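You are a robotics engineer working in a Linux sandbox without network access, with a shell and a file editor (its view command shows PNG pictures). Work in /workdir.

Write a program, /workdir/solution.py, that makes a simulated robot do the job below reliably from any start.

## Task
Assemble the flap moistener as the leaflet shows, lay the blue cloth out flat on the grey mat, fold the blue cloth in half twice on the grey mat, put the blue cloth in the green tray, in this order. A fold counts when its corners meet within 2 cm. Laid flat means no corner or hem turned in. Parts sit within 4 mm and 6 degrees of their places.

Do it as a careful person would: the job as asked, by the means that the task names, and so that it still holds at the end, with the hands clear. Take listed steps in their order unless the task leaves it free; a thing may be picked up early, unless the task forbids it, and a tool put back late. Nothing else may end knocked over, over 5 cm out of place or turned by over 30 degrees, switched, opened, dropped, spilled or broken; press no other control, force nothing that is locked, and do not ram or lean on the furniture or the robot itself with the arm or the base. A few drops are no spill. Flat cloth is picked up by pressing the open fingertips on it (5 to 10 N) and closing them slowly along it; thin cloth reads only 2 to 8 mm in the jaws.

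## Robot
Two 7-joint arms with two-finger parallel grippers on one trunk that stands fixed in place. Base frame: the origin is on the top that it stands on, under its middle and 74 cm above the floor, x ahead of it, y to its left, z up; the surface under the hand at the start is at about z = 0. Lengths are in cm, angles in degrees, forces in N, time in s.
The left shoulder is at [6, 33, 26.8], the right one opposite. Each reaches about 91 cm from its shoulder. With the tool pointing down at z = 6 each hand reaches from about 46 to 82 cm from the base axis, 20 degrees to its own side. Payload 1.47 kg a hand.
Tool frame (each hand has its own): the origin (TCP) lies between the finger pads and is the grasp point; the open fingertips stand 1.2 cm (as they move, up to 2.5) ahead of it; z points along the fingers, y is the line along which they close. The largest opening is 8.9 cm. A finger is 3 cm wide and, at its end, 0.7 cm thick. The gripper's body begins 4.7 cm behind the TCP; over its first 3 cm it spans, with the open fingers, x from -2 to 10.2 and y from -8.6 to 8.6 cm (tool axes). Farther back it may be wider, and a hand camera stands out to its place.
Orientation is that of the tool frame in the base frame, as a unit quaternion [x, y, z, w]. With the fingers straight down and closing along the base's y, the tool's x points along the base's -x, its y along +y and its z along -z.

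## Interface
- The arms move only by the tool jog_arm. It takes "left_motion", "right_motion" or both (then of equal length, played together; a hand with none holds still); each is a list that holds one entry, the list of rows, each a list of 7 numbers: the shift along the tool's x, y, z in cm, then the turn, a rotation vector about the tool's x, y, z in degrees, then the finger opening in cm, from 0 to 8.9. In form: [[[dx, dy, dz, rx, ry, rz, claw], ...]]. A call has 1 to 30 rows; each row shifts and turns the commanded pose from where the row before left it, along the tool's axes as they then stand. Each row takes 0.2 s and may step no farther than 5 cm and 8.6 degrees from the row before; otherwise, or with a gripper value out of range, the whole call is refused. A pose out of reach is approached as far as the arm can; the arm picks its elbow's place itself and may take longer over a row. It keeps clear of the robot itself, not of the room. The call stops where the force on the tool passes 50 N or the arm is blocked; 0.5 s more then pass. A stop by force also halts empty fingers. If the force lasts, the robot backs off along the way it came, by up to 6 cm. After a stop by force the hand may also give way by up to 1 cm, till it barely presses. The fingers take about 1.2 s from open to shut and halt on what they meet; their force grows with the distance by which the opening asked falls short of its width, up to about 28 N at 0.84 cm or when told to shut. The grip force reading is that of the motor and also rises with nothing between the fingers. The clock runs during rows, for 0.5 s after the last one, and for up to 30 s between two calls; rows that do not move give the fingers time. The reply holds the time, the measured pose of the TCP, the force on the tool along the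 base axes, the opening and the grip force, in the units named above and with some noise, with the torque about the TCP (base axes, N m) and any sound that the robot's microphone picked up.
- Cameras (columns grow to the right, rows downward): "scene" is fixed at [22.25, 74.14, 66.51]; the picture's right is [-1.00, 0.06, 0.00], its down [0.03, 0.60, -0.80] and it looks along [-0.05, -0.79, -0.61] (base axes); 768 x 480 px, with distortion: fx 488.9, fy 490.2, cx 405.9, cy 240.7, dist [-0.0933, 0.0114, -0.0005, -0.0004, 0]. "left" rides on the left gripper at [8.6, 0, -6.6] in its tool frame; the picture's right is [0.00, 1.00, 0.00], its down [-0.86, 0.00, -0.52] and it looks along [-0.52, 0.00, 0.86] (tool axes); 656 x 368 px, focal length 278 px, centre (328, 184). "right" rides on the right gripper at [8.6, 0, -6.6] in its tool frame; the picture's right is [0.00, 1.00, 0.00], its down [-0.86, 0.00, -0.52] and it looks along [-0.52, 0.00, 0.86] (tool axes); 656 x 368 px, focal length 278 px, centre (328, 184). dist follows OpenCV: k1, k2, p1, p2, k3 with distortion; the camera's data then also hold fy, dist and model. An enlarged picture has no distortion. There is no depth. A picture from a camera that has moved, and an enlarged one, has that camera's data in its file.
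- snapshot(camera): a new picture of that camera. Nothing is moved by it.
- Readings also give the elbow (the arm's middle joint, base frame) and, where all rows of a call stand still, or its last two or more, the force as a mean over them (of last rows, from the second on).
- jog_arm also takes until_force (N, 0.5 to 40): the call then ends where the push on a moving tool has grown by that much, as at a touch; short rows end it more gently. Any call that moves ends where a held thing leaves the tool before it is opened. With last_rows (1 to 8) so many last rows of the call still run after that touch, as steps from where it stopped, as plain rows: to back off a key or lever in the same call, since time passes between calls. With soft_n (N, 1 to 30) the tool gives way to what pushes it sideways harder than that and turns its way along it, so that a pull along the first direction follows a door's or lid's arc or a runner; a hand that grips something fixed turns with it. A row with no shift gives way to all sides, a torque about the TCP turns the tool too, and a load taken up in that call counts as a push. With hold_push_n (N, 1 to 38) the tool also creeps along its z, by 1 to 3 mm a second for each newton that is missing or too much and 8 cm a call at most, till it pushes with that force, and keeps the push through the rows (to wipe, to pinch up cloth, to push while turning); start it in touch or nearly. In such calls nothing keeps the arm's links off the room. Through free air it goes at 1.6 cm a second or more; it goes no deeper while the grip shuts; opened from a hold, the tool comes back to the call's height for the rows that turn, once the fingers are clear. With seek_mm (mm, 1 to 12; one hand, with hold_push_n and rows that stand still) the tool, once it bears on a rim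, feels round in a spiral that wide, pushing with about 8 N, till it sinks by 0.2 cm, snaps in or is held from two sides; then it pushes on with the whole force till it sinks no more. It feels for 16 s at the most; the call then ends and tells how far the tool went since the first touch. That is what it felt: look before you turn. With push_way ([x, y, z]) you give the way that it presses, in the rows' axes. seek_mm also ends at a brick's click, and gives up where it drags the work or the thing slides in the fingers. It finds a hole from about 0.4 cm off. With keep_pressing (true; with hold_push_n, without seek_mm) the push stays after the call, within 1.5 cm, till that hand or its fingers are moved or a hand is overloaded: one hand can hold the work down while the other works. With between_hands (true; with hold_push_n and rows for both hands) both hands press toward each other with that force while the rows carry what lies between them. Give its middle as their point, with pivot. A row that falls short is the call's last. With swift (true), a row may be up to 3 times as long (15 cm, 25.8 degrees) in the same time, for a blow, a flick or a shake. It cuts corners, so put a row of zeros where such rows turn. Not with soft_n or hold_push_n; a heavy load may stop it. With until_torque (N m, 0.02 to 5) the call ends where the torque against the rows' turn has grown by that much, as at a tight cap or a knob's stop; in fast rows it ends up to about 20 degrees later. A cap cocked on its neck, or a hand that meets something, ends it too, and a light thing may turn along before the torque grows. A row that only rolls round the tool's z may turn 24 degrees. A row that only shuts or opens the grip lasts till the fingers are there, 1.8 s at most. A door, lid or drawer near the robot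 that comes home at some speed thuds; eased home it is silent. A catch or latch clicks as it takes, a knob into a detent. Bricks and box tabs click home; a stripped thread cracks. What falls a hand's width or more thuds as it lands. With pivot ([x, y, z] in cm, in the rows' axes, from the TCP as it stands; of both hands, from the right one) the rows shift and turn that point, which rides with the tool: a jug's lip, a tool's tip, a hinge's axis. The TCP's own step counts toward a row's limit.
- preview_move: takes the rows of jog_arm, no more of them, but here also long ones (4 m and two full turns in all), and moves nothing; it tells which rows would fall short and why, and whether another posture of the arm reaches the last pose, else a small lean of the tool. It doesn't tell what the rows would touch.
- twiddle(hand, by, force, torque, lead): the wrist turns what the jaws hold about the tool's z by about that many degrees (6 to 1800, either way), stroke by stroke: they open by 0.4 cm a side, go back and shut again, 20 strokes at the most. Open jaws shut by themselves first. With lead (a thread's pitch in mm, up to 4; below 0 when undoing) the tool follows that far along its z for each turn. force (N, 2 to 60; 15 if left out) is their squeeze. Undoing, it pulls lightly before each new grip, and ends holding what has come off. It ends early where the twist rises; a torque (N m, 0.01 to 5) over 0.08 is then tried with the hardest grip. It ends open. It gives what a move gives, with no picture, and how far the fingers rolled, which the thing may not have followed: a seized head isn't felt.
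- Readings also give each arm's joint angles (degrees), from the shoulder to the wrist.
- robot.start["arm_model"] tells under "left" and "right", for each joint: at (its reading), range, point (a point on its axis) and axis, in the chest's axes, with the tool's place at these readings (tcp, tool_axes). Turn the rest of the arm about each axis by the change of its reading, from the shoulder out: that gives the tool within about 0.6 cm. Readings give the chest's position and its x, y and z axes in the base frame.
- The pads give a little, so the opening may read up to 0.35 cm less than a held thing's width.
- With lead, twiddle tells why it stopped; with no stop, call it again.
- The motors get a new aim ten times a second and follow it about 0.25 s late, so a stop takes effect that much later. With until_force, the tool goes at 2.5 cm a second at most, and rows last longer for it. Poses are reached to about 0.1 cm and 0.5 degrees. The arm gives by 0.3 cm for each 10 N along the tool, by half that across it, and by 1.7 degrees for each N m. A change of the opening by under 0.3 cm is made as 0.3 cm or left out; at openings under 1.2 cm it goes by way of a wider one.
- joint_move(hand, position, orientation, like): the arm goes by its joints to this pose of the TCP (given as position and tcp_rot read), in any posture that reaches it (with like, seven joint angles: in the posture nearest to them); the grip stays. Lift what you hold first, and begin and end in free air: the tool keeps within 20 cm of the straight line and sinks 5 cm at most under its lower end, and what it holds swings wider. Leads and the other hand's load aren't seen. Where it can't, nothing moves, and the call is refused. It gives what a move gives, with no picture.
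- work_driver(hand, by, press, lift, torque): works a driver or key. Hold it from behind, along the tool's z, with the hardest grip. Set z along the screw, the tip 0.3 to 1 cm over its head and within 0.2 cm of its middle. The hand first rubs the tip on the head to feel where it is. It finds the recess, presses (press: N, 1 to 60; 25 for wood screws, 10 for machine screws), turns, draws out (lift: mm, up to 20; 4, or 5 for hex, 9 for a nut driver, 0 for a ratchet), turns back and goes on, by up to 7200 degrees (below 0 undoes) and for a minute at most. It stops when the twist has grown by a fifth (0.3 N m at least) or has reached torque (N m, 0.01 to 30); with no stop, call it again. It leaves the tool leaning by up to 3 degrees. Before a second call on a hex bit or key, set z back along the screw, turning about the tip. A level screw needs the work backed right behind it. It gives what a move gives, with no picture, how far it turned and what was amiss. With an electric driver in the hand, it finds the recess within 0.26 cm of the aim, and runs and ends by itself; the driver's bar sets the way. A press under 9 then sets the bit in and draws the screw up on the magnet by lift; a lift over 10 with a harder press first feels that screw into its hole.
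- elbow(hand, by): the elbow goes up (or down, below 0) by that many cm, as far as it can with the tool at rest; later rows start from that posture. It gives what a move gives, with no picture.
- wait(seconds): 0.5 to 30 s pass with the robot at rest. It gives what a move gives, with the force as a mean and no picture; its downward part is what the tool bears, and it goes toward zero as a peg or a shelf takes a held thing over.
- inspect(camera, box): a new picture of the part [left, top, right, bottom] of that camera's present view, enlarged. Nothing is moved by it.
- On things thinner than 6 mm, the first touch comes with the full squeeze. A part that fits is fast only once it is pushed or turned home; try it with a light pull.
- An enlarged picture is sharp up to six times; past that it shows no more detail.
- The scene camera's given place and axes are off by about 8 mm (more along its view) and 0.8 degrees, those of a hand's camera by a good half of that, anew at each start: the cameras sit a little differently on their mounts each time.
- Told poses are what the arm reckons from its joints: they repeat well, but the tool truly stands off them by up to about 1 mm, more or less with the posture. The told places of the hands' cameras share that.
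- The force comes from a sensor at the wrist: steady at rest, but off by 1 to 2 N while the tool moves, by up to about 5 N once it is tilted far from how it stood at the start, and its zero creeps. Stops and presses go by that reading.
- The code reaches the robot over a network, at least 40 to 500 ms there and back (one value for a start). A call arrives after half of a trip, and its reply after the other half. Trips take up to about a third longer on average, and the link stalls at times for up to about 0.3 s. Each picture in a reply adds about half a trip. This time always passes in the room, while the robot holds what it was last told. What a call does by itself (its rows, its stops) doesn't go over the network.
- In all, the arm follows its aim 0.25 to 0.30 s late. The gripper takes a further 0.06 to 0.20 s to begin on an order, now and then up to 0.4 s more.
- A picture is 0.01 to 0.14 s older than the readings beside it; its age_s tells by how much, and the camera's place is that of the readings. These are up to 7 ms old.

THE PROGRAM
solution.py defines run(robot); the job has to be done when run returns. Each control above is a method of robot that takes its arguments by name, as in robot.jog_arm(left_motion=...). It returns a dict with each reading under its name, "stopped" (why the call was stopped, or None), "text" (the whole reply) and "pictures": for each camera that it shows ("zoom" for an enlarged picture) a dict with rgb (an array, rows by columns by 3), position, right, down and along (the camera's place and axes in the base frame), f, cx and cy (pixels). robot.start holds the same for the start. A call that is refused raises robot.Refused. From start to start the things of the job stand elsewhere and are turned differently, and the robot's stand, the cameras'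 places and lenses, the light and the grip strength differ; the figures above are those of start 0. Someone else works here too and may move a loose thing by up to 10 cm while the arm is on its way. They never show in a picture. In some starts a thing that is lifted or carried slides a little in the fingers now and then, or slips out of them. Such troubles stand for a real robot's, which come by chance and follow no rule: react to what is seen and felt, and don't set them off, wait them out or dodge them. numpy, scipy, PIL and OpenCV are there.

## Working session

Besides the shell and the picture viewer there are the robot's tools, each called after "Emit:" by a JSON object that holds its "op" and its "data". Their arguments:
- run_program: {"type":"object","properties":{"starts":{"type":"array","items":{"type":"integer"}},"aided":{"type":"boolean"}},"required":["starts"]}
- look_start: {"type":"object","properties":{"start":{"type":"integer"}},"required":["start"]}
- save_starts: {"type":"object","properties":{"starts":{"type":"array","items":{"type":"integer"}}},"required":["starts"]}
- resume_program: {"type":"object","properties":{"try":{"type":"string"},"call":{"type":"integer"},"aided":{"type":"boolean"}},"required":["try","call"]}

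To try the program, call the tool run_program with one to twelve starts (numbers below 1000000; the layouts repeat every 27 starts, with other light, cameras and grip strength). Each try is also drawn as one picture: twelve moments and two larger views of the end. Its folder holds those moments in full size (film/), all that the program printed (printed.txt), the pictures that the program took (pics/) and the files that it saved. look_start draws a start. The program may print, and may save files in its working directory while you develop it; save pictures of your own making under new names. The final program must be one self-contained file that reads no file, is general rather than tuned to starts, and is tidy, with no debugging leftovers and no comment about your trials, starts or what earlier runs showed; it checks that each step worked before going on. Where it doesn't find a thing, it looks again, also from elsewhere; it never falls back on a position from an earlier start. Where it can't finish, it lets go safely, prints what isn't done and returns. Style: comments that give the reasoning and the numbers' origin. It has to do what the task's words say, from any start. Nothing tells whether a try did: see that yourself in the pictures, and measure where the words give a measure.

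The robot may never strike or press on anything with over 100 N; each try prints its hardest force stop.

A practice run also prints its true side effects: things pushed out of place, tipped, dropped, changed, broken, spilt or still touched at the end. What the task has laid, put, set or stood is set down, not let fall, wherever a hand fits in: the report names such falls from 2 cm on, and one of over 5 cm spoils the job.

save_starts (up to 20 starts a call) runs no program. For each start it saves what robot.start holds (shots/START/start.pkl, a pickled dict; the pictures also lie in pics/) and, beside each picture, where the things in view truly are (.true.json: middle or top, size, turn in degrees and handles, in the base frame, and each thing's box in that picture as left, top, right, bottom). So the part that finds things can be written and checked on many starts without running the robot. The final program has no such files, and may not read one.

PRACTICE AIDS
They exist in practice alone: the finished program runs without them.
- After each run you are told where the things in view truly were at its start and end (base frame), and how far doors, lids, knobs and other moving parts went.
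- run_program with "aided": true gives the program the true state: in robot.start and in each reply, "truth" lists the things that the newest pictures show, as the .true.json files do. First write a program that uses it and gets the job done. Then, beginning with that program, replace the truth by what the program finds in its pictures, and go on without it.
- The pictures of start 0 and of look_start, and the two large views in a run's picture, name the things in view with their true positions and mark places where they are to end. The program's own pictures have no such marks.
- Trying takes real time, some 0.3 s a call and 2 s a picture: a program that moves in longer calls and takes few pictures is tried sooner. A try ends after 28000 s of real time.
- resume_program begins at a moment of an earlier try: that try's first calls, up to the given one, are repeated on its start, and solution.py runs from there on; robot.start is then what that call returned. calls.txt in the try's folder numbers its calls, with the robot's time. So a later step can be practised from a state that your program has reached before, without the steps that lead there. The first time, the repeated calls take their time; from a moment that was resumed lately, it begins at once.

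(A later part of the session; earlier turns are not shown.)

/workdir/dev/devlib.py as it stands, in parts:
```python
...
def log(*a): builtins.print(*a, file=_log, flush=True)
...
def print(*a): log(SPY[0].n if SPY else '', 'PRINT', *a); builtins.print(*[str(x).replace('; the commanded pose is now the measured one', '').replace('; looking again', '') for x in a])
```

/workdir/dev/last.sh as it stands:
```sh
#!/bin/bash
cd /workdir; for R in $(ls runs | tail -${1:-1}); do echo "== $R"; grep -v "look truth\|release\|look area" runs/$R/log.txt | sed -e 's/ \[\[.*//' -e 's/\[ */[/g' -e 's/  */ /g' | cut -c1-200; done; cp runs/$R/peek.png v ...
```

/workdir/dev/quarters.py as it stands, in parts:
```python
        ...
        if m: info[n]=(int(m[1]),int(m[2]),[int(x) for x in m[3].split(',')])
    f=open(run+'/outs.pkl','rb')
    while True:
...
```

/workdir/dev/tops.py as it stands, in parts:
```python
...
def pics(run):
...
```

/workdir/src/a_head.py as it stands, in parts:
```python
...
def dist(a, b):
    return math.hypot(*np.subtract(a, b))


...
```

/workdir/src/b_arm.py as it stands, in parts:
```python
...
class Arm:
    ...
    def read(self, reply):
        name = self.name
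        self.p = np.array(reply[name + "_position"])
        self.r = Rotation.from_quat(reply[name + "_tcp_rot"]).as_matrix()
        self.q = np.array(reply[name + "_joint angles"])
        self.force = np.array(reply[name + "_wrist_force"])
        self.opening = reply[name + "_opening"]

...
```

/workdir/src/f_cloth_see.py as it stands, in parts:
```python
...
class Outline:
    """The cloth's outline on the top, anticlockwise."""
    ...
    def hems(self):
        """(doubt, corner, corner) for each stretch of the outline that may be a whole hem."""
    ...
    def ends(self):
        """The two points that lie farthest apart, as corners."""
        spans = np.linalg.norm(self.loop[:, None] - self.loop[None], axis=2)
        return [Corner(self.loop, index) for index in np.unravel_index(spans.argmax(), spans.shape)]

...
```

```bash
cd /workdir; dev/last.sh 1 2>&1 | head -40; cd dev; python3 tl.py 103 | cut -c1-900
```

```text
== 105_start17
 ## folds 2 carried 0 ways [0, 90] misfit 0.7 D 1.7 xy 1.3
10 stroke K True 
 ## folds 2 carried 0 ways [4, 92] misfit 0.7 D 1.7 xy 1.4
12 scatter 1.4 top [-0.82 -0.96] true (-0.7 -1.0 z0.1) (-0.2 -0.8 z0.1) (-0.1 -0.3 z0.8) (-1.0 -1.3 z1.5) 
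18 draw True 
 ## folds 2 carried 0 ways [3, 92] misfit 0.6 D 1.7 xy 1.3
21 scatter 1.2 top [-0.77 -0.91] true (-0.7 -0.8 z0.1) (-0.2 -0.6 z0.1) (-0.1 -0.2 z0.8) (-1.0 -1.1 z1.5) 
23 plan_next 0.51 
23 site slow (4s)
28 pinch r 0.84 
34 gather again 0.40 
35 take_up 0.35 
39 carry 
 ## folds 2 carried 1 ways [9, 97] misfit 0.7 D 2.9 xy 2.9
41 scatter 0.5 top [-0.92 0.21] true (-0.1 -0.7 z0.5) (-0.1 -0.4 z0.8) (-0.4 0.1 z1.6) (-0.5 -2.8 z2.0) 
END True True 609.0
cp: cannot stat 'runs/105_start17/peek.png': No such file or directory
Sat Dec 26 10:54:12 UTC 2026
103_start1 @185 21 TR 56 s34 TRI 69 s24 SQ 97 {1:pl,3:up} c c 97 {1:pl,3:un} c c 97 {1:pl,3:up} - s24 SQ! 96 {1:up,3:up} c c c 98 {1:up} c 99 {} sl 100 {3:up} HALVE@347 51 <m0.5 0.5/1.8> FOLD@367 26 <<m0.7 xy2.8>> K 26 <<m0.6 xy1.4>> ~1.4 CARRY@398 25 <<m0.6 xy2.5>> DRAW@405 25 <<m0.4 xy1.3>> ~0.8 [409 Done.]
103_start2 @178 26 TR 47 s36 TRI 47 s26 SQ 97 {1:pl} c 98 {} sl 99 {} [279 left arm cannot reach its aim] 51 s25 SQ 46 TR 36 TR 38 s35 TRI 40 s23 SQ 84 s26 SQ 98 {1:un} c c 98 {1:un} c 98 {1:un} c 98 {1:un} c 98 {1:un} c 98 {1:un} s24 SQ! 95 {1:up,2:up,3:up} c c c c 98 {} sl 100 {} c? sl 99 {} sl 100 {} HALVE@522 51 <m0.5 2.3/0.6> sl 51 <m0.4 2.2/0.5> FOLD@551 25 <<m0.5 xy3.7>> K 26 <<m0.9 xy2.1>> DRAW@569 26 <<m1.0 xy2.2>> ~1.7 sl 26 <<m0.9 xy2.2>> ~1.8 CARRY@596 27 <<m1.7 xy5.0>> ~4.3 [605 has been moved] 28 TR 25
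103_start5 @129 22 TR 36 TR 47 s33 TRI 37 s20 SQ 65 - s22 SQ 72 s24 SQ 97 {1:pl} c c c 98 {} sl 99 {} HALVE@284 51 <m0.9 0.6/2.1> FOLD@302 25 <<m0.3 xy2.7>> K 25 <<m0.2 xy1.5>> ~1.1 CARRY@327 25 <<m0.9 xy2.9>> DRAW@334 24 <<m1.4 xy1.8>> ~1.6 [338 Done.]
103_start6 @151 22 TR 43 s33 TRI 52 s20 SQ 48 s25 SQ 98 {1:up,3:pl} c c c 101 {} sl 102 {} HALVE@273 [273 is not to be seen] 51 <m1.2 0.9/2.5> sl 51 <m0.8 0.8/2.4> FOLD@312 25 <<m1.8 xy3.3>> TR 48 TR 40 TR 67 s37 TRI 65 s26 SQ 99 {1:pl,3:pl} c c 100 {} sl 101 {} HALVE@448 [448 is not to be seen] 52 <m1.5 3.0/0.8> s28 SQ 98 {3:un} c c 98 {3:un} c 98 {3:un} s23 SQ! 100 {0:pl,3:up} c c c 101 {} sl 102 {} HALVE@581 52 <m0.6 0.4/1.5> sl 51 <m0.3 0.4/1.6> [605 slipped out of the fingers] 50 <m0.5 0.4/1.5> sl 51 <m0.4 0.4/1.5> FOLD@637 27 <<m2.1 xy13.2>>
103_start8 @148 18 TR 64 s35 TRI 41 s22 SQ 70 s24 SQ 97 {1:pl,3:pl} c c 97 {3:pl} c 98 {3:pl} [297 cloth: stopped in row 3 (left ha] 99 {3:pl} c 99 {3:pl} c 99 {3:pl} c 99 {3:pl} sl 100 {3:pl} - TR 57 [384 left arm cannot reach its aim] 26 TR 31 TR 33 TR 46 s31 TRI 36 s21 SQ 68 s26 [519 cloth: stopped in row 3 (right h] 98 {1:pl} c c 99 {} sl 101 {} sl 101 {} c 101 {} HALVE@589 50 <m0.5 0.8/2.4> sl 50 <m0.4 0.8/2.3> FOLD@617 26 <<m1.1 xy2.4>> TR
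103_start10 @131 19 TR 60 s37 TRI 46 s25 SQ 93 {0:pl} s25 SQ! 99 {1:pl} c c 99 {} sl 101 {} HALVE@236 51 <m0.4 0.7/0.8> FOLD@256 26 <<m0.5 xy2.3>> K 26 <<m0.5 xy2.2>> ~0.8 CARRY@281 25 <<m0.6 xy1.8>> ~0.9 [285 Done.]
103_start12 @138 21 TR 64 [170 left arm cannot reach its aim] 30 TR 41 TR 41 TR 37 TR 41 s30 TRI 34 TR 31 TR 37 [324 cloth: stopped in row 3 (right h] 37 TR 43 s30 TRI 39 TR 38 TR 34 TR 39 TR 40 TR 31 TR 55 s31 TRI 65 s24 SQ 97 {1:un,3:pl} c c 97 {1:un} c 97 {1:un} s24 SQ! 98 {1:up} c 99 {} sl 101 {} HALVE@550 49 <m1.7 2.2/0.6> - TR 44 s37 TRI 39 s22 SQ 42 s23 SQ 44
103_start14 @165 25 TR 64 s34 TRI 37 TR 44 s31 TRI 47 s23 SQ 93 {1:un,3:pl} s24 SQ! 99 {1:up} c c 99 {} sl 101 {} HALVE@312 51 <m0.3 0.4/1.3> FOLD@333 26 <<m0.7 xy3.0>> TR 54 s30 TRI 35 [384 cloth: stopped in row 4 (left ha] 32 TR 39 TR 37 TR 38 TR 43 s34 TRI 46 s24 SQ 94 {0:pl,1:up,3:pl} s22 SQ! 96 {1:un,2:pl} c c c 97 {1:un} c 97 {1:un} s25 SQ! 98 {1:up} c c 99 {} sl 100 {} HALVE@600 51 <m0.8 0.5/1.2> FOLD@620 26 <<m0.5 xy1.9>> K 26 <<m0.5 xy1.7>> ~1.1 @log(SPY[0].n,
103_start19 @144 20 TR 76 s35 TRI 67 s24 SQ 97 {1:pl,3:pl} c c c 86 s24 SQ 98 {2:pl,3:pl} c c c 98 {3:pl} c 98 {} sl 101 {} HALVE@288 51 <m0.4 0.5/0.8> FOLD@308 26 <<m1.4 xy2.5>> K 26 <<m1.4 xy1.9>> DRAW@326 26 <<m1.4 xy1.9>> ~2.0 TR 47 s32 TRI 40 s24 SQ 82 s23 SQ 99 {1:pl} c 99 {} sl 100 {} HALVE@425 51 <m0.7 0.6/1.8> FOLD@444 25 <<m1.0 xy2.6>> K 25 <<m1.0 xy3.3>> ~2.2 TR 44 TR 38 TR 49 s34 TRI 59 s24 SQ 92 {0:pl,1:pl} c c 94 {1:pl} c 94 {1:pl} c 94 {1:pl} sl 98 {1:pl} c 98 {1:pl} c 97 {1:pl} HALVE@596 51 <m1.4 3.0/1.7> [615 left arm cannot reach its aim] 26 <<m2.0 xy16.6>> TR 47
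103_start20 @168 27 TR 57 s35 TRI 48 s24 SQ 96 {0:pl} c 97 {} sl 100 {} HALVE@259 51 <m1.7 2.8/1.6> TR 43 TR 42 s30 TRI 67 s23 SQ 99 {1:pl,2:pl,3:pl} c c c 100 {} sl 102 {3:pl} c 101 {} HALVE@391 51 <m0.3 0.6/0.7> FOLD@408 26 <<m1.2 xy0.8>> K 26 <<m1.1 xy1.2>> ~1.7 sl 27 <<m1.4 xy1.2>> ~2.0 TR 36 s37 TRI 48 s23 SQ 48 s24 SQ 49 s19 SQ 49 TR 33 TR 37 s36 TRI 49 s24 SQ 96 {} c 96 {} sl 98 {} HALVE@628 52 <m2.0 1.5/3.1>
103_start24 @147 22 TR 67 s35 TRI 48 s22 SQ 73 s23 SQ 99 {1:pl,3:pl} c c 100 {3:pl} c 100 {3:pl} sl 101 {3:pl} HALVE@270 51 <m0.5 1.4/1.1> FOLD@288 25 <<m0.4 xy2.0>> K 26 <<m0.6 xy0.8>> DRAW@305 26 <<m0.6 xy0.7>> ~1.4 [310 hands have no room for the cloth] 25 <<m0.5 xy0.7>> ~1.2 [316 hands have no room for the cloth] 25 <<m0.5 xy0.7>> ~1.2 [323 hands have no room for the cloth] 25 <<m0.5 xy0.7>> ~1.2 [329 hands have no room for the cloth] 25 <<m0.5 xy0.7>> ~1.2 [335 hands have no room for the cloth] 25 <<m0.6 xy0.7>> ~1.2 [341 hands have no room for the cloth] 25 <<m0.6 xy0.7>> ~1.3 [347 hands have no room for the cloth] 25 <<m0.6 xy0.7>> ~1.2 [353 hands have no room for the cloth] 25 <<m0.6 xy0.7>> ~1.2 [359 hands have no room for the cloth] 25 <<m0.5 xy0.7>> ~1.2 [365 hands have no room for the cloth] 25 <<m0.5 xy0.7>> ~1.2 [371 hands have no room for the cloth] 25 <<m0.5 xy0.7>> ~1.2 
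103_start25 @111 23 TR 65 s33 TRI 25 TR 41 s32 TRI 44 s25 SQ 44 s24 SQ 93 {1:pl,2:pl,3:un} s23 [255 left arm cannot reach its aim] 16 [279 left arm cannot reach its aim] 22 TR 40 TR 30 TR 39 TR 49 s29 TRI 70 s24 SQ 96 {1:pl,2:pl,3:un} c c c 97 {1:pl,3:un} c c 97 {1:pl,3:un} s24 SQ! 98 {0:pl,1:up,3:up} c c c 99 {} sl 102 {} HALVE@488 51 <m1.2 2.0/2.7> sl 51 <m0.6 2.0/3.0> FOLD@512 27 <<m1.8 xy18.1>> TR 37 TR 39 TR 57 s36 TRI 43 s21 SQ 86 [607 left arm cannot reach its aim] 44 TR 58
```

```bash
cd /workdir/dev; cat > half.py <<'EOF'
import pickle, sys, glob, re, numpy as np
np.set_printoptions(precision=1, suppress=True)
def load(f):
    with open(f,'rb') as h:
        while True:
            try: yield pickle.load(h)
            except Exception: return
for R in sorted(sum((glob.glob('../runs/%s_*'%a) for a in sys.argv[1:]), [])):
    L = open(R+'/log.txt').read().split('\n')
    ns = []
    for i,l in enumerate(L):
        m = re.match(r'(\d+) halve', l)
        if m: ns.append(int(m.group(1)))
    if not ns: continue
    P = [(p['n'], p['truth']) for p in load(R+'/pics.pkl')]
    for n in ns:
        for k,t in P:
            c = [x for x in (t or []) if x['name']=='blue cloth']
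            if k>n and c:
                K = np.array(c[0]['own_corners']); C=np.array(c[0]['centre'][:2])
                D = np.linalg.norm(K[:,None]-K[None],axis=2)
                ps = min((((0,1),(2,3)),((0,3),(1,2))), key=lambda ps: D[ps[0]]+D[ps[1]])
                a,b = (K[list(p),:2].mean(0) for p in ps); u=(a-b)/np.linalg.norm(a-b); w=np.array([-u[1],u[0]]); w*=np.sign(w@(a-C))
                out=[]
                for p,s in zip(ps,(1,-1)):
                    lo,hi = sorted(p,key=lambda j:K[j,2])
                    out.append('lo%d(%.1f %.1f z%.1f) hi%d(%.1f %.1f z%.1f) d%.1f'%(lo,(K[lo,:2]-C)@w,s*(K[lo,:2]-C)@u,K[lo,2],hi,(K[hi,:2]-C)@w,s*(K[hi,:2]-C)@u,K[hi,2],np.linalg.norm(K[lo,:2]-K[hi,:2])))
                print(R[8:],k,' | '.join(out)); break
EOF
time python3 half.py 096 103
```

```text
096_start12 282 lo1(1.6 10.5 z0.1) hi0(7.1 13.3 z0.5) d6.1 | lo2(4.5 14.7 z0.1) hi3(4.2 13.9 z0.3) d0.8
096_start12 470 lo0(5.4 14.7 z0.4) hi3(7.1 13.6 z0.9) d2.0 | lo1(6.2 13.7 z0.1) hi2(6.3 14.4 z0.6) d0.6
096_start12 684 lo0(6.1 14.0 z0.8) hi3(6.1 14.3 z1.0) d0.3 | lo1(6.1 14.2 z0.8) hi2(6.1 13.2 z2.4) d1.0
096_start13 247 lo3(6.4 13.8 z0.1) hi0(6.6 14.0 z0.3) d0.3 | lo2(6.4 13.9 z0.3) hi1(6.6 14.0 z0.8) d0.2
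096_start13 423 lo0(6.4 14.2 z0.1) hi3(6.2 13.8 z0.1) d0.4 | lo2(6.0 14.6 z0.4) hi1(6.6 13.5 z1.0) d1.3
096_start13 650 lo0(6.3 14.1 z0.1) hi3(6.6 13.3 z0.5) d0.9 | lo1(6.3 13.6 z0.8) hi2(6.7 14.2 z1.4) d0.7
096_start18 533 lo3(6.2 13.8 z0.1) hi0(6.3 14.2 z0.8) d0.4 | lo2(6.1 14.3 z0.7) hi1(6.4 13.7 z1.3) d0.6
096_start2 321 lo3(6.5 13.4 z0.1) hi0(6.2 13.8 z2.1) d0.5 | lo2(6.1 14.2 z0.1) hi1(6.6 13.4 z0.9) d1.0
096_start2 645 lo3(6.6 13.6 z0.4) hi0(6.4 14.0 z0.5) d0.4 | lo1(6.6 13.7 z0.1) hi2(6.4 14.3 z0.5) d0.6
096_start20 712 lo0(6.0 14.0 z0.3) hi1(6.6 12.9 z0.6) d1.2 | lo3(6.5 14.1 z0.1) hi2(6.1 13.8 z1.9) d0.5
096_start22 305 lo0(7.1 13.7 z0.1) hi1(4.9 12.7 z0.1) d2.4 | lo2(6.2 14.2 z0.1) hi3(5.9 14.3 z0.4) d0.3
096_start22 487 lo0(5.4 14.8 z0.1) hi1(6.4 13.2 z0.7) d2.0 | lo2(6.1 14.7 z0.1) hi3(5.7 12.2 z0.1) d2.5
096_start22 694 lo0(5.2 14.8 z0.1) hi1(5.4 13.9 z0.9) d0.9 | lo3(4.2 10.7 z0.1) hi2(6.4 14.0 z0.9) d3.9
096_start25 627 lo0(6.6 13.6 z0.1) hi1(4.9 12.3 z0.1) d2.2 | lo3(6.1 13.9 z0.7) hi2(5.4 14.3 z0.8) d0.8
096_start26 240 lo0(6.5 13.9 z0.1) hi1(5.2 12.5 z0.1) d1.9 | lo2(6.3 13.9 z0.1) hi3(5.4 12.6 z2.6) d1.5
096_start26 431 lo0(6.0 14.3 z0.1) hi3(6.2 13.4 z0.1) d0.9 | lo1(5.3 12.4 z0.7) hi2(6.9 13.6 z1.7) d2.0
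096_start26 591 lo0(6.2 14.1 z0.1) hi1(6.7 13.3 z0.1) d0.9 | lo3(6.3 13.7 z0.6) hi2(6.6 14.0 z1.2) d0.4
096_start4 270 lo0(6.4 14.5 z0.1) hi3(6.4 13.4 z1.7) d1.1 | lo1(6.6 14.3 z0.1) hi2(6.3 14.4 z1.3) d0.3
096_start6 231 lo0(6.6 14.3 z0.1) hi3(5.5 14.2 z0.5) d1.1 | lo2(6.0 14.1 z0.1) hi1(6.2 14.3 z1.0) d0.3
096_start6 525 lo0(8.6 13.2 z0.1) hi3(3.0 12.8 z0.1) d5.6 | lo2(5.3 13.7 z0.1) hi1(6.2 14.4 z1.4) d1.1
096_start6 617 lo0(6.4 14.4 z0.5) hi3(4.7 12.5 z2.1) d2.5 | lo2(5.8 14.4 z0.9) hi1(5.2 13.0 z1.1) d1.5
096_start8 438 lo0(4.7 14.3 z0.1) hi1(7.2 13.3 z1.2) d2.7 | lo2(6.1 14.6 z0.1) hi3(5.8 13.2 z0.1) d1.4
103_start1 350 lo3(6.3 14.4 z0.1) hi0(6.2 13.9 z2.1) d0.5 | lo2(6.7 14.3 z0.4) hi1(5.9 12.7 z2.2) d1.8
103_start10 239 lo3(6.2 14.3 z0.1) hi0(6.0 13.6 z1.9) d0.7 | lo1(6.2 13.4 z0.1) hi2(5.9 14.1 z0.1) d0.8
103_start12 554 lo0(6.4 14.3 z0.6) hi1(4.7 12.9 z2.1) d2.2 | lo3(5.3 14.0 z0.1) hi2(5.8 14.1 z2.1) d0.6
103_start14 316 lo0(6.1 14.1 z0.3) hi1(6.5 13.9 z1.4) d0.4 | lo3(6.0 13.0 z0.6) hi2(6.6 14.2 z1.8) d1.3
103_start14 603 lo3(6.0 14.0 z0.3) hi0(6.4 14.3 z1.6) d0.5 | lo2(6.2 14.5 z0.4) hi1(6.3 13.3 z1.8) d1.2
103_start19 291 lo0(6.0 13.9 z0.5) hi1(6.5 14.0 z1.1) d0.5 | lo3(5.9 13.2 z0.8) hi2(6.6 13.5 z1.3) d0.8
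103_start19 428 lo0(5.9 14.4 z0.1) hi1(6.2 13.9 z0.1) d0.6 | lo3(5.5 12.5 z0.1) hi2(6.6 13.9 z0.9) d1.8
103_start19 599 lo0(6.9 14.5 z0.1) hi3(5.4 11.9 z0.1) d3.0 | lo1(6.4 13.2 z0.1) hi2(5.8 14.7 z0.2) d1.7
103_start2 525 lo0(6.3 14.4 z0.6) hi3(6.3 12.1 z1.4) d2.3 | lo1(6.2 13.8 z0.1) hi2(6.5 14.3 z1.1) d0.6
103_start20 262 lo0(5.2 14.7 z0.6) hi1(6.9 12.5 z2.0) d2.8 | lo2(6.0 14.6 z0.1) hi3(6.2 13.0 z1.8) d1.6
103_start20 394 lo0(6.5 13.8 z0.1) hi3(6.1 13.4 z0.4) d0.6 | lo1(6.0 14.2 z0.1) hi2(6.6 13.9 z0.1) d0.7
103_start20 631 lo1(6.5 13.1 z0.1) hi0(5.6 14.3 z0.7) d1.5 | lo2(7.7 13.8 z0.1) hi3(4.5 14.0 z0.1) d3.1
103_start24 273 lo0(6.5 14.3 z0.1) hi3(6.0 13.0 z0.3) d1.4 | lo1(6.3 14.1 z0.5) hi2(6.2 13.0 z2.1) d1.1
103_start25 491 lo0(4.8 14.6 z0.1) hi1(6.6 13.9 z1.0) d2.0 | lo3(4.9 12.0 z0.1) hi2(6.4 14.3 z1.7) d2.7
103_start5 287 lo3(6.1 14.0 z0.1) hi0(6.1 14.6 z0.8) d0.6 | lo2(6.0 14.5 z0.4) hi1(6.3 12.4 z2.2) d2.1
103_start6 282 lo0(5.6 14.7 z0.1) hi3(6.2 14.0 z0.2) d0.9 | lo1(5.0 12.6 z0.1) hi2(6.8 14.4 z0.1) d2.5
103_start6 458 lo1(7.2 13.2 z0.1) hi0(4.7 14.8 z0.3) d3.0 | lo3(6.0 13.2 z0.1) hi2(5.8 14.0 z2.2) d0.8
103_start6 584 lo3(6.2 13.3 z1.0) hi0(6.6 13.3 z1.7) d0.4 | lo2(5.8 14.4 z0.6) hi1(6.9 13.4 z1.2) d1.5
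103_start8 592 lo1(6.3 13.8 z0.1) hi0(5.8 14.4 z0.2) d0.8 | lo3(5.2 12.6 z0.1) hi2(6.8 14.5 z0.4) d2.4
real	0m1.496s
user	0m0.352s
sys	0m0.397s
```

```bash
cd /workdir; sed -n 160,190p src/f_cloth_see.py
```

```text
        blue = np.where(np.isnan(blue), chart.lay(view, navy(view), level), blue)
    mask = cv2.morphologyEx(np.uint8(np.nan_to_num(blue) > CLOTH_BLUE), cv2.MORPH_OPEN,
                            np.ones((3, 3), np.uint8))
    contours = cv2.findContours(mask, cv2.RETR_EXTERNAL, cv2.CHAIN_APPROX_NONE)[0]
    contour = max(contours, key=cv2.contourArea, default=None)
    if contour is None or cv2.contourArea(contour) * chart.step ** 2 < 60:
        return None, False
    columns, rows = contour[:, 0].T
    unseen = ndimage.binary_dilation(np.isnan(blue), iterations=3, border_value=1)
    loop = ndimage.gaussian_filter1d(chart.xy[rows, columns], 1.5, axis=0, mode="wrap")
    return Outline(loop), not unseen[rows, columns].any()


def brightness_at(view, points, level):
    """(logarithm of the brightness, whether it is cloth) on a grid of points on this level."""
    pixels = view.project(np.dstack([points, np.full(points.shape[:2], level)]))
    return view.sample(view.log.mean(axis=2), pixels), view.sample(navy(view), pixels) > CLOTH_BLUE


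def is_ruffled(view, quad, level):
    """Whether an edge or a deep wrinkle crosses the middle of this rectangle.

    The weave's grain changes the brightness by up to 0.2 a centimetre, an edge by 0.3 to 1.5.
    """
    middle = cover_of(quad * 0.56 + quad.mean(axis=0) * 0.44, 160).reshape(160, 160, 2)
    light, _ = brightness_at(view, middle, level)
    return np.percentile(ndimage.gaussian_gradient_magnitude(light, 3), 98) / 0.05 > 0.29


def top_corner(view, corner, ways, level):
    """The uppermost layer's corner, near that corner of the outline to which both `ways` point.
```

```bash
cd /workdir/dev; cat clothlog.py | head -30; cat > trails.py <<'EOF'
import pickle, sys, glob, re, numpy as np
np.set_printoptions(precision=1, suppress=True)
def load(f):
    with open(f,'rb') as h:
        while True:
            try: yield pickle.load(h)
            except Exception: return
for R in sorted(sum((glob.glob('../runs/%s*'%a) for a in sys.argv[1:]), [])):
    L = open(R+'/log.txt').read().split('\n')
    ev = [(int(m.group(1)), m.group(2), l) for l in L for m in [re.match(r'(\d+) (pinch|lay_trail|trail|spread)', l)] if m]
    P = [(p['n'], [x for x in (p['truth'] or []) if x['name']=='blue cloth'], p['read']) for p in load(R+'/pics.pkl')]
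    P = [(n,np.array(c[0]['own_corners']),r) for n,c,r in P if c]
    out=[]
    for i,(n,kind,l) in enumerate(ev):
        if kind=='pinch' and len(l.split())<=4:
            b=[p for p in P if p[0]<=n][-1]; a=[p for p in P if p[0]>n]
            if not a or ev[min(i+1,len(ev)-1)][1] not in('lay_trail','trail'): continue
            h={'l':'left','r':'right'}[l.split()[2]]; t=np.array(b[2][h+'_position'][:2])
            d=np.linalg.norm(b[1][:,:2]-t,axis=1); K=a[0][1]; D=np.linalg.norm(K[:,None,:2]-K[None,:,:2],axis=2); o=np.argsort(d)
            out.append('%d:[%d %.0f,%d %.0f o%s]->%.0f(%s)'%(n,o[0],d[o[0]],o[1],d[o[1]],l.split()[3],D.max(),''.join(map(str,np.unravel_index(D.argmax(),D.shape)))))
    print(R[8:],' '.join(out))
EOF
python3 trails.py 103_
```

```text
def tc(tag):
    s = SPY[0]; t = s.T.get('blue cloth')
    if t: log(s.n, tag, 'truth', t['own_corners'], t['lies_open'], t['top_z'])
def _look(s, a, r):
    tc('look'); q = r.quad()
    pickle.dump(dict(n=SPY[0].n, loop=r.loop, corners=[(c.xy, c.angle) for c in r.corners], truth=SPY[0].T.get('blue cloth')), OUTS); OUTS.flush()
    return 'area %.2f long %.0f sides %s cut %s over %.1f hems %s' % (r.area / CLOTH_SIDE ** 2, dist(*[c.xy for c in r.ends()]), sides_of(q), np.array([-r.depth(c) for c in q]), s.overhang(q), [round(h[0], 2) for h in r.hems()[:3]])
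OUTS = open('outs.pkl', 'wb')
_wrap(ClothHands, 'look', _look)
_wrap(Spreader, 'stretch', lambda s, a, r: '%.1f %s %s' % (r, s.arms[0].force, s.arms[1].force))
_wrap(Spreader, 'spread', lambda s, a, r: '%s %s %s' % (round(a[3].width), a[4], r))
_wrap(Spreader, 'trail', lambda s, a, r: '')
_rel = ClothHands.release
def _release(s, *a):
    log(SPY[0].n, 'release', *['%s %s %d %.2f' % (x.name[0], x.tips(), side_of(x.r), x.opening) for x in a[0]]); _rel(s, *a)
ClothHands.release = _release
def cloth_job(robot):
    robot = Spy(robot); rig = Rig(robot)
    mat, views = survey(rig)
    pickle.dump({h: rig.arms[h].mount for h in HANDS}, open('mounts.pkl', 'wb'))
    tray = find_tray(rig, views)
    job = Assembly(rig, mat, views)
    b = patch(views, navy, 0.9, 3.3, 70)
    pickle.dump((mat, rig.obstacles.keys().__repr__()), open('mat.pkl', 'wb'))
    pickle.dump({n: (type(o).__name__, o.__dict__) for n, o in rig.obstacles.items()}, open('room.pkl', 'wb'))
    return rig, Folder(rig, mat, b.centre), tray
_wrap(ClothHands, 'pinch', lambda s, a, r: ' '.join('%s %.2f' % (x.name[0], x.opening) for x in a[0]))
_wrap(ClothHands, 'slide', lambda s, a, r: '%s -> %s by %.0f' % (a[0].centre.round(), a[1].round(), a[2]))
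_wrap(ClothHands, 'cure', lambda s, a, r: '%s cut %.1f %s' % (a[1].round(), -a[0].depth(a[1]), r))
103_start1 196:[1 2,2 9 o0.21]->34(13)
103_start10 138:[1 2,2 8 o0.25]->36(13)
103_start12 145:[1 2,2 9 o0.33]->36(13) 210:[3 3,0 19 o0.33]->25(13) 229:[2 1,1 2 o0.60]->24(23) 246:[3 4,0 5 o0.27]->18(23) 258:[1 8,2 9 o0.33]->27(02) 289:[2 6,1 15 o0.48]->20(02) 306:[0 0,3 7 o0.24]->21(02) 342:[2 2,1 9 o0.24]->31(02) 370:[0 2,1 15 o0.45]->29(02) 382:[2 7,3 9 o0.24]->18(02) 393:[0 3,1 13 o0.69]->24(02) 405:[2 3,3 9 o0.69]->19(02) 421:[1 4,3 16 o0.36]->25(13) 437:[3 1,2 6 o0.33]->30(13) 560:[3 1,2 1 o0.24]->37(02)
103_start14 173:[1 2,2 10 o0.24]->37(13) 209:[3 2,2 18 o0.28]->30(13) 342:[3 1,0 3 o0.32]->26(13) 404:[1 3,2 9 o0.24]->24(13) 417:[3 2,0 10 o0.28]->25(03) 430:[1 6,0 6 o0.24]->22(02) 443:[2 2,3 14 o0.20]->38(02)
103_start19 151:[1 2,2 10 o0.25]->36(13) 335:[3 2,0 2 o0.36]->31(13) 468:[3 1,2 2 o0.47]->24(02) 479:[2 8,3 14 o0.32]->22(02) 490:[0 2,1 3 o0.29]->34(02) 630:[2 3,1 3 o0.58]->32(02)
103_start2 187:[1 2,0 11 o0.32]->36(13) 316:[2 7,1 10 o0.27]->18(01) 327:[0 2,3 3 o0.20]->32(02) 618:[1 10,3 11 o0.20]->7(02)
103_start20 180:[1 1,2 11 o0.25]->37(13) 272:[2 1,3 1 o0.28]->28(13) 293:[1 6,0 10 o0.43]->28(13) 438:[1 2,2 2 o0.25]->37(02) 536:[1 1,3 2 o0.19]->26(12) 555:[2 2,0 15 o0.19]->33(02)
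103_start24 157:[1 1,2 9 o0.27]->36(13)
103_start25 135:[1 1,2 10 o0.24]->35(13) 169:[3 2,0 15 o0.33]->31(13) 301:[0 5,3 6 o0.48]->29(02) 315:[2 3,1 3 o0.99]->25(12) 331:[1 3,3 6 o0.24]->27(13) 347:[3 2,2 8 o0.29]->27(13) 525:[0 1,1 2 o0.40]->24(02) 539:[0 6,3 13 o0.35]->24(01) 556:[2 1,1 12 o0.20]->37(02) 626:[3 1,2 10 o0.33]->35(13)
103_start5 136:[2 7,0 9 o0.32]->29(02) 149:[0 2,1 6 o0.19]->39(02)
103_start6 160:[1 2,2 9 o0.29]->36(13) 322:[1 1,0 1 o0.39]->27(02) 333:[1 5,2 17 o0.29]->21(13) 344:[3 2,0 7 o0.29]->35(13)
103_start8 162:[1 2,2 11 o0.24]->35(13) 359:[1 1,0 27 o0.28]->34(13) 427:[3 2,2 3 o0.44]->26(13) 443:[0 2,1 6 o0.68]->29(13) 456:[3 2,2 13 o0.32]->28(13)
```

```bash
cd /workdir/dev; cat kview.py; grep -n "pinch\|look area\|trail" ../runs/103_start14/log.txt | sed -n 1,60p | cut -c1-70 | awk -F: '{print $2}' | grep -v "^$" | tr '\n' ';' | cut -c1-2500
```

```text
# kview.py cols px RUN:n,n ... : the pictures of quarter looks, rectified round the cloth, contrast stretched
import sys, pickle, glob, numpy as np, cv2
def load(run):
    f = open(glob.glob('/workdir/runs/%s' % run)[0] + '/pics.pkl', 'rb'); out = []
    while True:
        try: out.append(pickle.load(f))
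        except EOFError: return out
def proj(p, X):
    d = X - np.array(p['position']); z = d @ p['along']
    return np.stack([p['cx'] + p['f'] * (d @ p['right']) / z, p['cy'] + p['f'] * (d @ p['down']) / z], -1)
if __name__ == '__main__':
    cols, px = int(sys.argv[1]), int(sys.argv[2]); tiles = []
    for a in sys.argv[3:]:
        run, ns = a.split(':'); P = load(run)
        for n in map(int, ns.split(',')):
            x = [x for x in P if x['n'] <= n and x['truth'] and x['cam'] != 'scene'][-1]; p = x['pic']
            t = [t for t in x['truth'] if t['name'] == 'blue cloth'][0]; K = np.array(t['own_corners'])
            im = cv2.imdecode(p['png'], 1); c = (np.array(t['centre'][:2]) * 0.6 + 0.4 * K[:, :2].mean(0)); H = 10
            g = np.linspace(-H, H, px); X = np.stack([c[0] - g[:, None] + 0 * g, c[1] - g + 0 * g[:, None], np.full((px, px), 0.8)], -1)
            u = proj(p, X).astype(np.float32); r = cv2.remap(im, u[..., 0], u[..., 1], cv2.INTER_CUBIC)
            m = np.median(r[px // 3:2 * px // 3, px // 3:2 * px // 3].sum(2)); r = np.clip(r * (330 / m), 0, 255).astype(np.uint8)
            for j in np.argsort(K[:, 2]):
                d = K[j] - p['position']; k = np.array(p['position']) + d * (0.8 - p['position'][2]) / d[2]
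                cv2.circle(r, (int((c[1] - k[1] + H) / 2 / H * px), int((c[0] - k[0] + H) / 2 / H * px)), 2, (0, 0, 255), -1)
            cv2.putText(r, '%s:%d' % (run[-2:], x['n']), (2, 12), 0, 0.45, (0, 255, 255)); tiles.append(r)
    tiles += [tiles[0] * 0] * (-len(tiles) % cols)
    cv2.imwrite('/workdir/view/a.png', np.vstack([np.hstack(tiles[i:i + cols]) for i in range(0, len(tiles), cols)]))
168 look area 0.25 long 21 sides [21.26 12.41 15.86  9.86] cut [0.8;173 pinch l 0.24 ;177 trail  ;186 look area 0.64 long 38 sides [33.01 22.58 29.75 17.68] cut [0.8;195 pinch l 0.24 r 0.28 ;203 look area 0.37 long 36 sides [ 7.32 18.05 34.69 19.51] cut [-1.;209 pinch l 0.28 ;213 trail  ;216 look area 0.44 long 32 sides [16.65 31.26 12.74 23.24] cut [2.2;225 pinch l 0.28 r 1.08 ;233 look area 0.47 long 34 sides [30.1  25.73 35.47  0.04] cut [3.8;246 pinch l 0.24 r 0.32 ;254 look area 0.93 long 39 sides [29.01 24.6  27.84 28.9 ] cut [0.8;269 pinch l 0.28 r 0.24 ;277 look area 0.99 long 41 sides [28.78 28.38 27.43 28.99] cut [0.9;289 look area 0.99 long 41 sides [28.77 28.33 27.39 28.99] cut [0.4;299 look area 1.01 long 40 sides [29.25 28.45 27.98 28.52] cut [0.;308 pinch l 0.24 r 0.36 ;316 look area 0.51 long 32 sides [28.59 14.52 28.52 14.44] cut [0.;327 pinch l 0.32 r 0.36 ;336 look area 0.26 long 20 sides [14.18 14.4  14.95 14.34] cut [0.;342 pinch l 0.32 ;346 trail  ;349 look area 0.54 long 32 sides [29.96 23.37 21.1  13.69] cut [1.;358 pinch l 0.24 r 0.24 ;366 look area 0.35 long 36 sides [27.69  5.54 36.31 15.63] cut [ 1;383 pinch l 0.13 r 0.28 ;398 look area 0.32 long 29 sides [13.07 26.57  6.53 28.96] cut [3.;404 pinch l 0.24 ;408 trail  ;411 look area 0.39 long 28 sides [12.08 30.13 15.17 22.59] cut [0.;417 pinch l 0.28 ;421 trail  ;424 look area 0.37 long 28 sides [26.78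 12.43 26.17 11.58] cut [-0;430 pinch l 0.24 ;434 trail  ;437 look area 0.38 long 31 sides [29.73 18.63 25.36  7.43] cut [0.;443 pinch l 0.20 ;447 trail  ;450 look area 0.43 long 38 sides [15.35 35.73 12.25 33.88] cut [3.;466 pinch l 0.24 r 0.28 ;475 look area 0.46 long 37 sides [21.9  37.89 15.89 13.66] cut [-0;487 pinch l 0.52 r 0.24 ;497 look area 0.94 long 38 sides [28.8  28.36 26.35 27.68] cut [1.;514 pinch l 0.24 r 0.24 ;522 look area 0.96 long 39 sides [29.17 27.44 27.11 28.44] cut [0.;541 look area 0.97 long 40 sides [28.97 27.47 27.39 28.53] cut [0.;548 look area 0.97 long 40 sides [28.88 27.5  27.49 28.53] cut [0.;556 pinch l 0.20 r 0.24 ;564 look area 0.98 long 40 sides [28.81 28.21 27.54 28.35] cut [0.;578 look area 0.99 long 40 sides [28.79 28.06 27.65 28.57] cut [0.;587 look area 1.00 long 41 sides [28.54 28.69 28.16 28.56] cut [0.;596 pinch l 0.28 r 0.28 ;603 look area 0.51 long 32 sides [28.27 14.38 29.22 14.51] cut [-0;614 pinch l 0.24 r 0.43 ;623 look area 0.26 long 21 sides [14.01 14.53 14.66 14.51] cut [0.;632 look area 0.26 long 21 sides [14.03 14.49 14.72 14.2
```

```bash
cd /workdir/dev; sed -e 's/H = 10/H = 22/' -e "s/ \* 0.6 + 0.4 \* K\[:, :2\].mean(0))/)/" -e "s/cv2.circle(r, (int((c\[1\] - k\[1\] + H) \/ 2 \/ H \* px), int((c\[0\] - k\[0\] + H) \/ 2 \/ H \* px)), 2, (0, 0, 255), -1)/cv2.putText(r, str(j), (int((c[1] - k[1] + H) \/ 2 \/ H * px) - 4, int((c[0] - k[0] + H) \/ 2 \/ H * px) + 4), 0, 0.5, (0, 0, 255), 2)/" -e "s/330 \/ m/230 \/ m/" kview.py > kbig.py; python3 kbig.py 5 280 103_start14:203,216,398,411,424 103_start12:205,222,236,252,278 103_start25:162,182,325,340,358
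```

```text
/workdir/dev/kbig.py:21: RuntimeWarning: divide by zero encountered in scalar divide
  m = np.median(r[px // 3:2 * px // 3, px // 3:2 * px // 3].sum(2)); r = np.clip(r * (230 / m), 0, 255).astype(np.uint8)
/workdir/dev/kbig.py:21: RuntimeWarning: invalid value encountered in multiply
  m = np.median(r[px // 3:2 * px // 3, px // 3:2 * px // 3].sum(2)); r = np.clip(r * (230 / m), 0, 255).astype(np.uint8)
/workdir/dev/kbig.py:21: RuntimeWarning: invalid value encountered in cast
  m = np.median(r[px // 3:2 * px // 3, px // 3:2 * px // 3].sum(2)); r = np.clip(r * (230 / m), 0, 255).astype(np.uint8)
```

View /workdir/view/a.png

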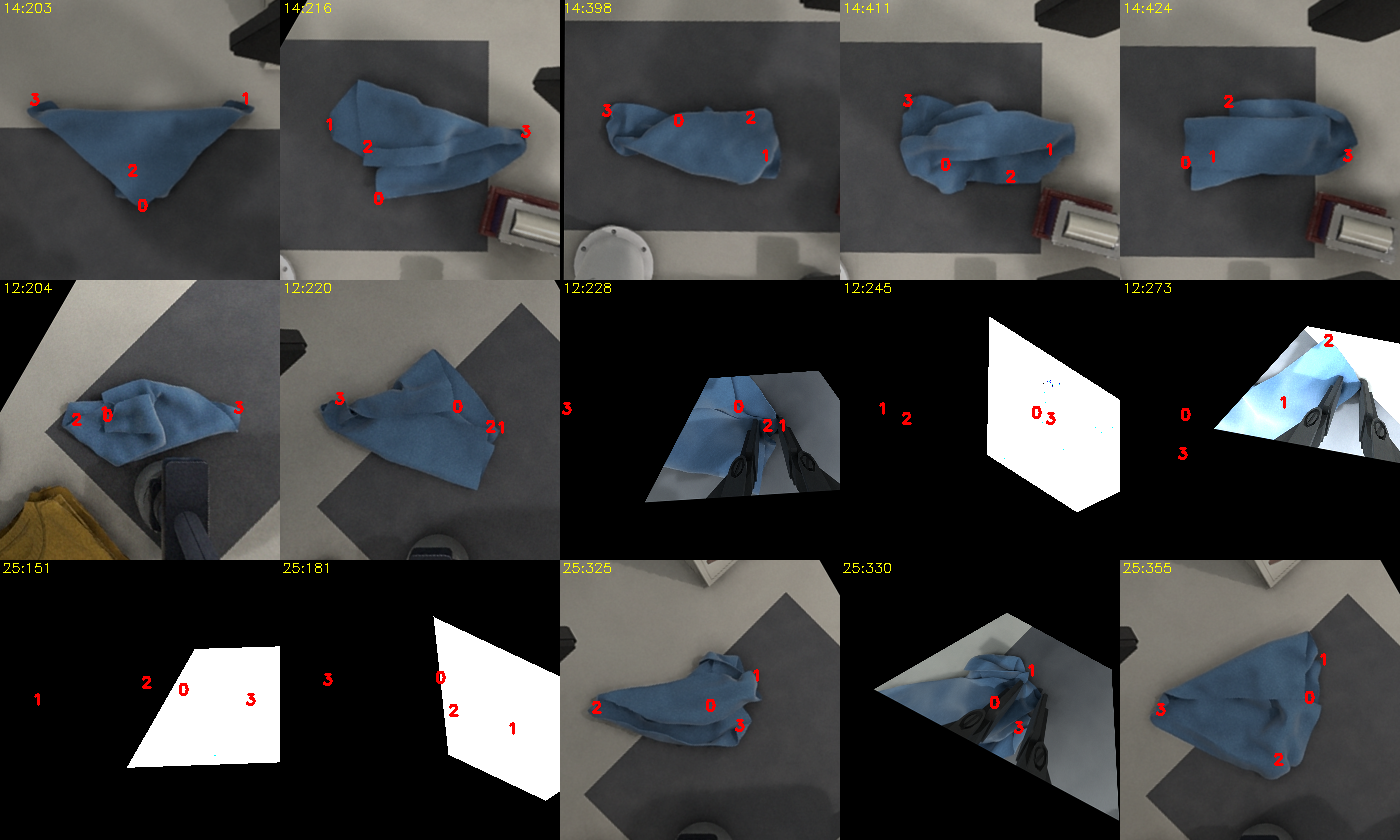

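```bash
cd /workdir/dev; cat > hemtest.py <<'EOF'
import pickle, sys, glob, re
exec(''.join(open(f).read() for f in sorted(glob.glob('../src/[a-f]_*.py'))))
def load(f):
    with open(f,'rb') as h:
        while True:
            try: yield pickle.load(h)
            except Exception: return
rows=[]; nxt=[]
for R in sorted(sum((glob.glob('../runs/%s*'%a) for a in sys.argv[1:]), [])):
    try: L = open(R+'/log.txt').read().split('\n')
    except Exception: continue
    ev = [(int(m.group(1)), m.group(2), l) for l in L for m in [re.match(r'(\d+) (trail|spread|look area|stretch|PRINT)', l)] if m]
    O = {o['n']: o for o in load(R+'/outs.pkl')}
    looks=[(i,e) for i,e in enumerate(ev) if e[1]=='look area']
    for j,(i,(n,kind,l)) in enumerate(looks):
        if ev[i-1][1]=='trail' and n in O and O[n]['truth']:
            o=Outline(O[n]['loop']); K=np.array(O[n]['truth']['own_corners'])[:,:2]; length=dist(*[c.xy for c in o.ends()])
            later=[float(e[2].split()[3]) for _,e in looks[j+1:]]; ns=[e[0] for _,e in looks[j+1:]]
            k=next((k for k,a in enumerate(later) if a>0.88),None)
            nxt.append((length,None if k is None else ns[k]-n))
            if length<=31:
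                hs=[]
                for d,a,b in o.hems()[:2]:
                    da,db=np.linalg.norm(K-a.xy,axis=1),np.linalg.norm(K-b.xy,axis=1)
                    hs.append('%.2f%s'%(d,'T' if max(da.min(),db.min())<3 and (da.argmin()-db.argmin())%2 else 'f'))
                e=[np.linalg.norm(K-c.xy,axis=1).min() for c in o.ends()]
                rows.append('%s:%d L%.0f a%.2f e%.0f/%.0f %s'%(R[8:].replace('_start','_'),n,length,o.area/784,*e,' '.join(hs)))
print(' | '.join(rows))
for lo,hi in ((0,27),(27,29),(29,31),(31,33),(33,35),(35,45)):
    v=[c for L,c in nxt if lo<L<=hi]; ok=[c for c in v if c is not None]
    print(lo,hi,len(v),len(ok),np.median(ok) if ok else None, np.mean(ok) if ok else None)
EOF
python3 hemtest.py 074_ 096_ 103_
```

```text
074_12:188 L24 a0.22 e2/2 1.16f 1.35T | 074_12:200 L29 a0.46 e2/1 0.69f 0.93f | 074_12:385 L19 a0.26 e7/10 2.43f 2.79f | 074_12:650 L19 a0.26 e9/8  | 074_12:662 L23 a0.29 e0/3 1.53f 2.06f | 074_12:676 L17 a0.19 e1/7  | 074_12:687 L19 a0.25 e2/2  | 074_12:704 L29 a0.37 e0/5 1.31f 1.60f | 074_12:780 L28 a0.21 e2/4 1.93f 2.43f | 074_12:791 L29 a0.27 e1/1 0.84f 1.89f | 074_12:804 L30 a0.40 e2/4 1.54f 1.79f | 074_12:818 L28 a0.49 e5/4 0.99f 1.54f | 074_12:831 L31 a0.72 e4/6 1.03f 1.37f | 074_17:268 L31 a0.43 e11/0 0.79f 0.85f | 074_17:279 L28 a0.33 e11/4 1.03f 1.13f | 074_17:292 L21 a0.25 e9/5 1.71f 1.81f | 074_22:166 L30 a0.43 e3/9 1.90f 2.50f | 074_22:179 L29 a0.49 e0/3 0.58f 0.74f | 074_22:404 L25 a0.30 e0/16 1.92f 2.40f | 074_25:681 L24 a0.28 e3/2 1.44f 1.67f | 074_25:775 L25 a0.31 e7/1 1.04f 1.67f | 074_25:788 L29 a0.45 e4/2 0.91T 1.26f | 074_25:824 L27 a0.39 e11/0 1.96f 2.04f | 074_26:157 L31 a0.41 e10/3 0.50T 0.82f | 074_26:448 L31 a0.48 e9/1 0.34f 0.76f | 074_26:672 L29 a0.41 e13/2 0.78T 2.24f | 074_26:685 L29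 a0.31 e0/11 2.55f 3.41f | 074_26:698 L19 a0.25 e8/0  | 074_4:121 L19 a0.20 e0/5 1.67f 1.89f | 074_4:132 L29 a0.40 e12/5 1.46f 1.75f | 074_6:275 L28 a0.42 e5/9 1.01f 2.10f | 074_6:287 L28 a0.31 e8/3 1.58f 1.58f | 074_6:298 L24 a0.40 e7/2 1.65f 1.79f | 074_6:533 L30 a0.45 e0/3 1.25T 1.26f | 074_6:805 L29 a0.34 e3/0 1.14T 1.16T | 096_12:355 L30 a0.35 e7/0 0.57f 0.89f | 096_18:572 L29 a0.34 e3/3 0.39f 1.04f | 096_18:589 L29 a0.39 e4/3 1.61f 1.98f | 096_18:605 L30 a0.39 e1/5 0.24T 1.07f | 096_18:619 L28 a0.35 e7/0 0.69f 0.86f | 096_18:651 L29 a0.34 e8/1 1.51f 1.89f | 096_2:395 L30 a0.36 e6/7 0.61f 2.00f | 096_2:490 L24 a0.29 e0/0 1.36T 1.69T | 096_2:713 L20 a0.27 e13/9 1.73f 1.82f | 096_22:391 L30 a0.35 e8/1 1.09T 1.19f | 096_22:555 L28 a0.32 e2/10 0.57f 1.65f | 096_25:150 L30 a0.50 e13/1 0.20T 0.51f | 096_25:371 L31 a0.32 e2/5 1.54f 1.75f | 096_25:473 L30 a0.41 e2/4 1.47f 2.21f | 096_25:486 L27 a0.42 e6/1 2.04f 2.07f | 096_26:299 L28 a0.27 e5/11 0.79f 2.63f | 096_26:310 L29 a0.39 e2/3 0.83f 0.94f | 096_26:321 L28 a0.42 e11/8 1.04f 1.26f | 096_3:444 L30 a0.33 e0/9 1.94f 2.27f | 096_3:457 L26 a0.35 e7/8 1.43f 1.69f | 096_3:548 L19 a0.27 e6/11 1.84f 1.89f | 096_3:563 L26 a0.39 e11/1 0.94f 1.96f | 096_3:574 L26 a0.29 e10/3 0.90f 1.79f | 096_3:589 L28 a0.42 e1/4 0.72f 1.87f | 096_3:620 L29 a0.27 e3/7 1.05f 1.46f | 096_4:135 L29 a0.40 e13/0 1.03f 3.71f | 096_6:294 L27 a0.43 e0/5 1.55f 1.87f | 096_6:309 L28 a0.41 e2/1 1.64f 2.24f | 096_8:504 L23 a0.29 e14/7 1.83T 1.84T | 096_8:522 L20 a0.28 e1/1 1.65T 1.93T | 096_8:689 L28 a0.35 e0/10 1.32f 1.41f | 096_8:704 L31 a0.50 e7/4 1.45f 1.46f | 096_8:720 L27 a0.43 e6/9 0.82f 1.01f | 103_12:220 L29 a0.42 e0/4 0.62f 1.18f | 103_12:239 L29 a0.42 e7/8 0.13f 1.41f | 103_12:253 L26 a0.38 e8/9 1.08f 1.21f | 103_12:300 L28 a0.32 e2/7 1.21f 2.37f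 | 103_12:317 L28 a0.38 e0/8 1.57f 1.62f | 103_12:377 L31 a0.39 e4/8 0.29f 1.36T | 103_12:388 L29 a0.35 e8/6 1.14f 1.94f | 103_12:399 L28 a0.40 e5/5 1.84T 1.85T | 103_12:415 L28 a0.41 e9/6 0.94f 1.27f | 103_12:431 L29 a0.32 e2/3 1.06f 1.19f | 103_14:411 L28 a0.40 e5/7 0.63f 1.49f | 103_14:424 L28 a0.38 e4/6 1.35f 2.05f | 103_14:437 L31 a0.39 e8/0 0.97f 1.02f | 103_19:474 L29 a0.45 e10/4 0.44f 1.66f | 103_19:485 L29 a0.39 e0/11 0.99f 2.19f | 103_2:322 L29 a0.37 e11/0 0.67f 1.51f | 103_2:630 L21 a0.25 e1/14 1.66f 1.96f | 103_20:288 L29 a0.44 e0/7 0.61T 1.74f | 103_20:549 L28 a0.34 e2/4 0.63T 2.54T | 103_25:307 L31 a0.41 e3/3 0.57f | 103_25:325 L28 a0.31 e3/2 0.88f 1.27T | 103_25:341 L30 a0.40 e3/0 1.33f 2.07f | 103_25:533 L28 a0.38 e7/4 1.01f 2.34T | 103_25:546 L29 a0.40 e0/9 0.97f 1.21f | 103_5:143 L31 a0.37 e4/8 0.35f 1.45f | 103_6:328 L29 a0.49 e7/0 1.11f 1.14f | 103_6:339 L28 a0.41 e0/7 1.45f 2.41T | 103_8:155 L21 a0.18 e0/4 2.37f 2.50f | 103_8:433 L28 a0.32 e2/1 0.90T 1.49T
0 27 25 22 136.5 142.72727272727272
27 29 35 30 76.0 92.73333333333333
29 31 37 31 79.0 110.3225806451613
31 33 30 29 53.0 81.55172413793103
33 35 13 12 56.0 95.66666666666667
35 45 67 57 63.0 119.82456140350877
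```

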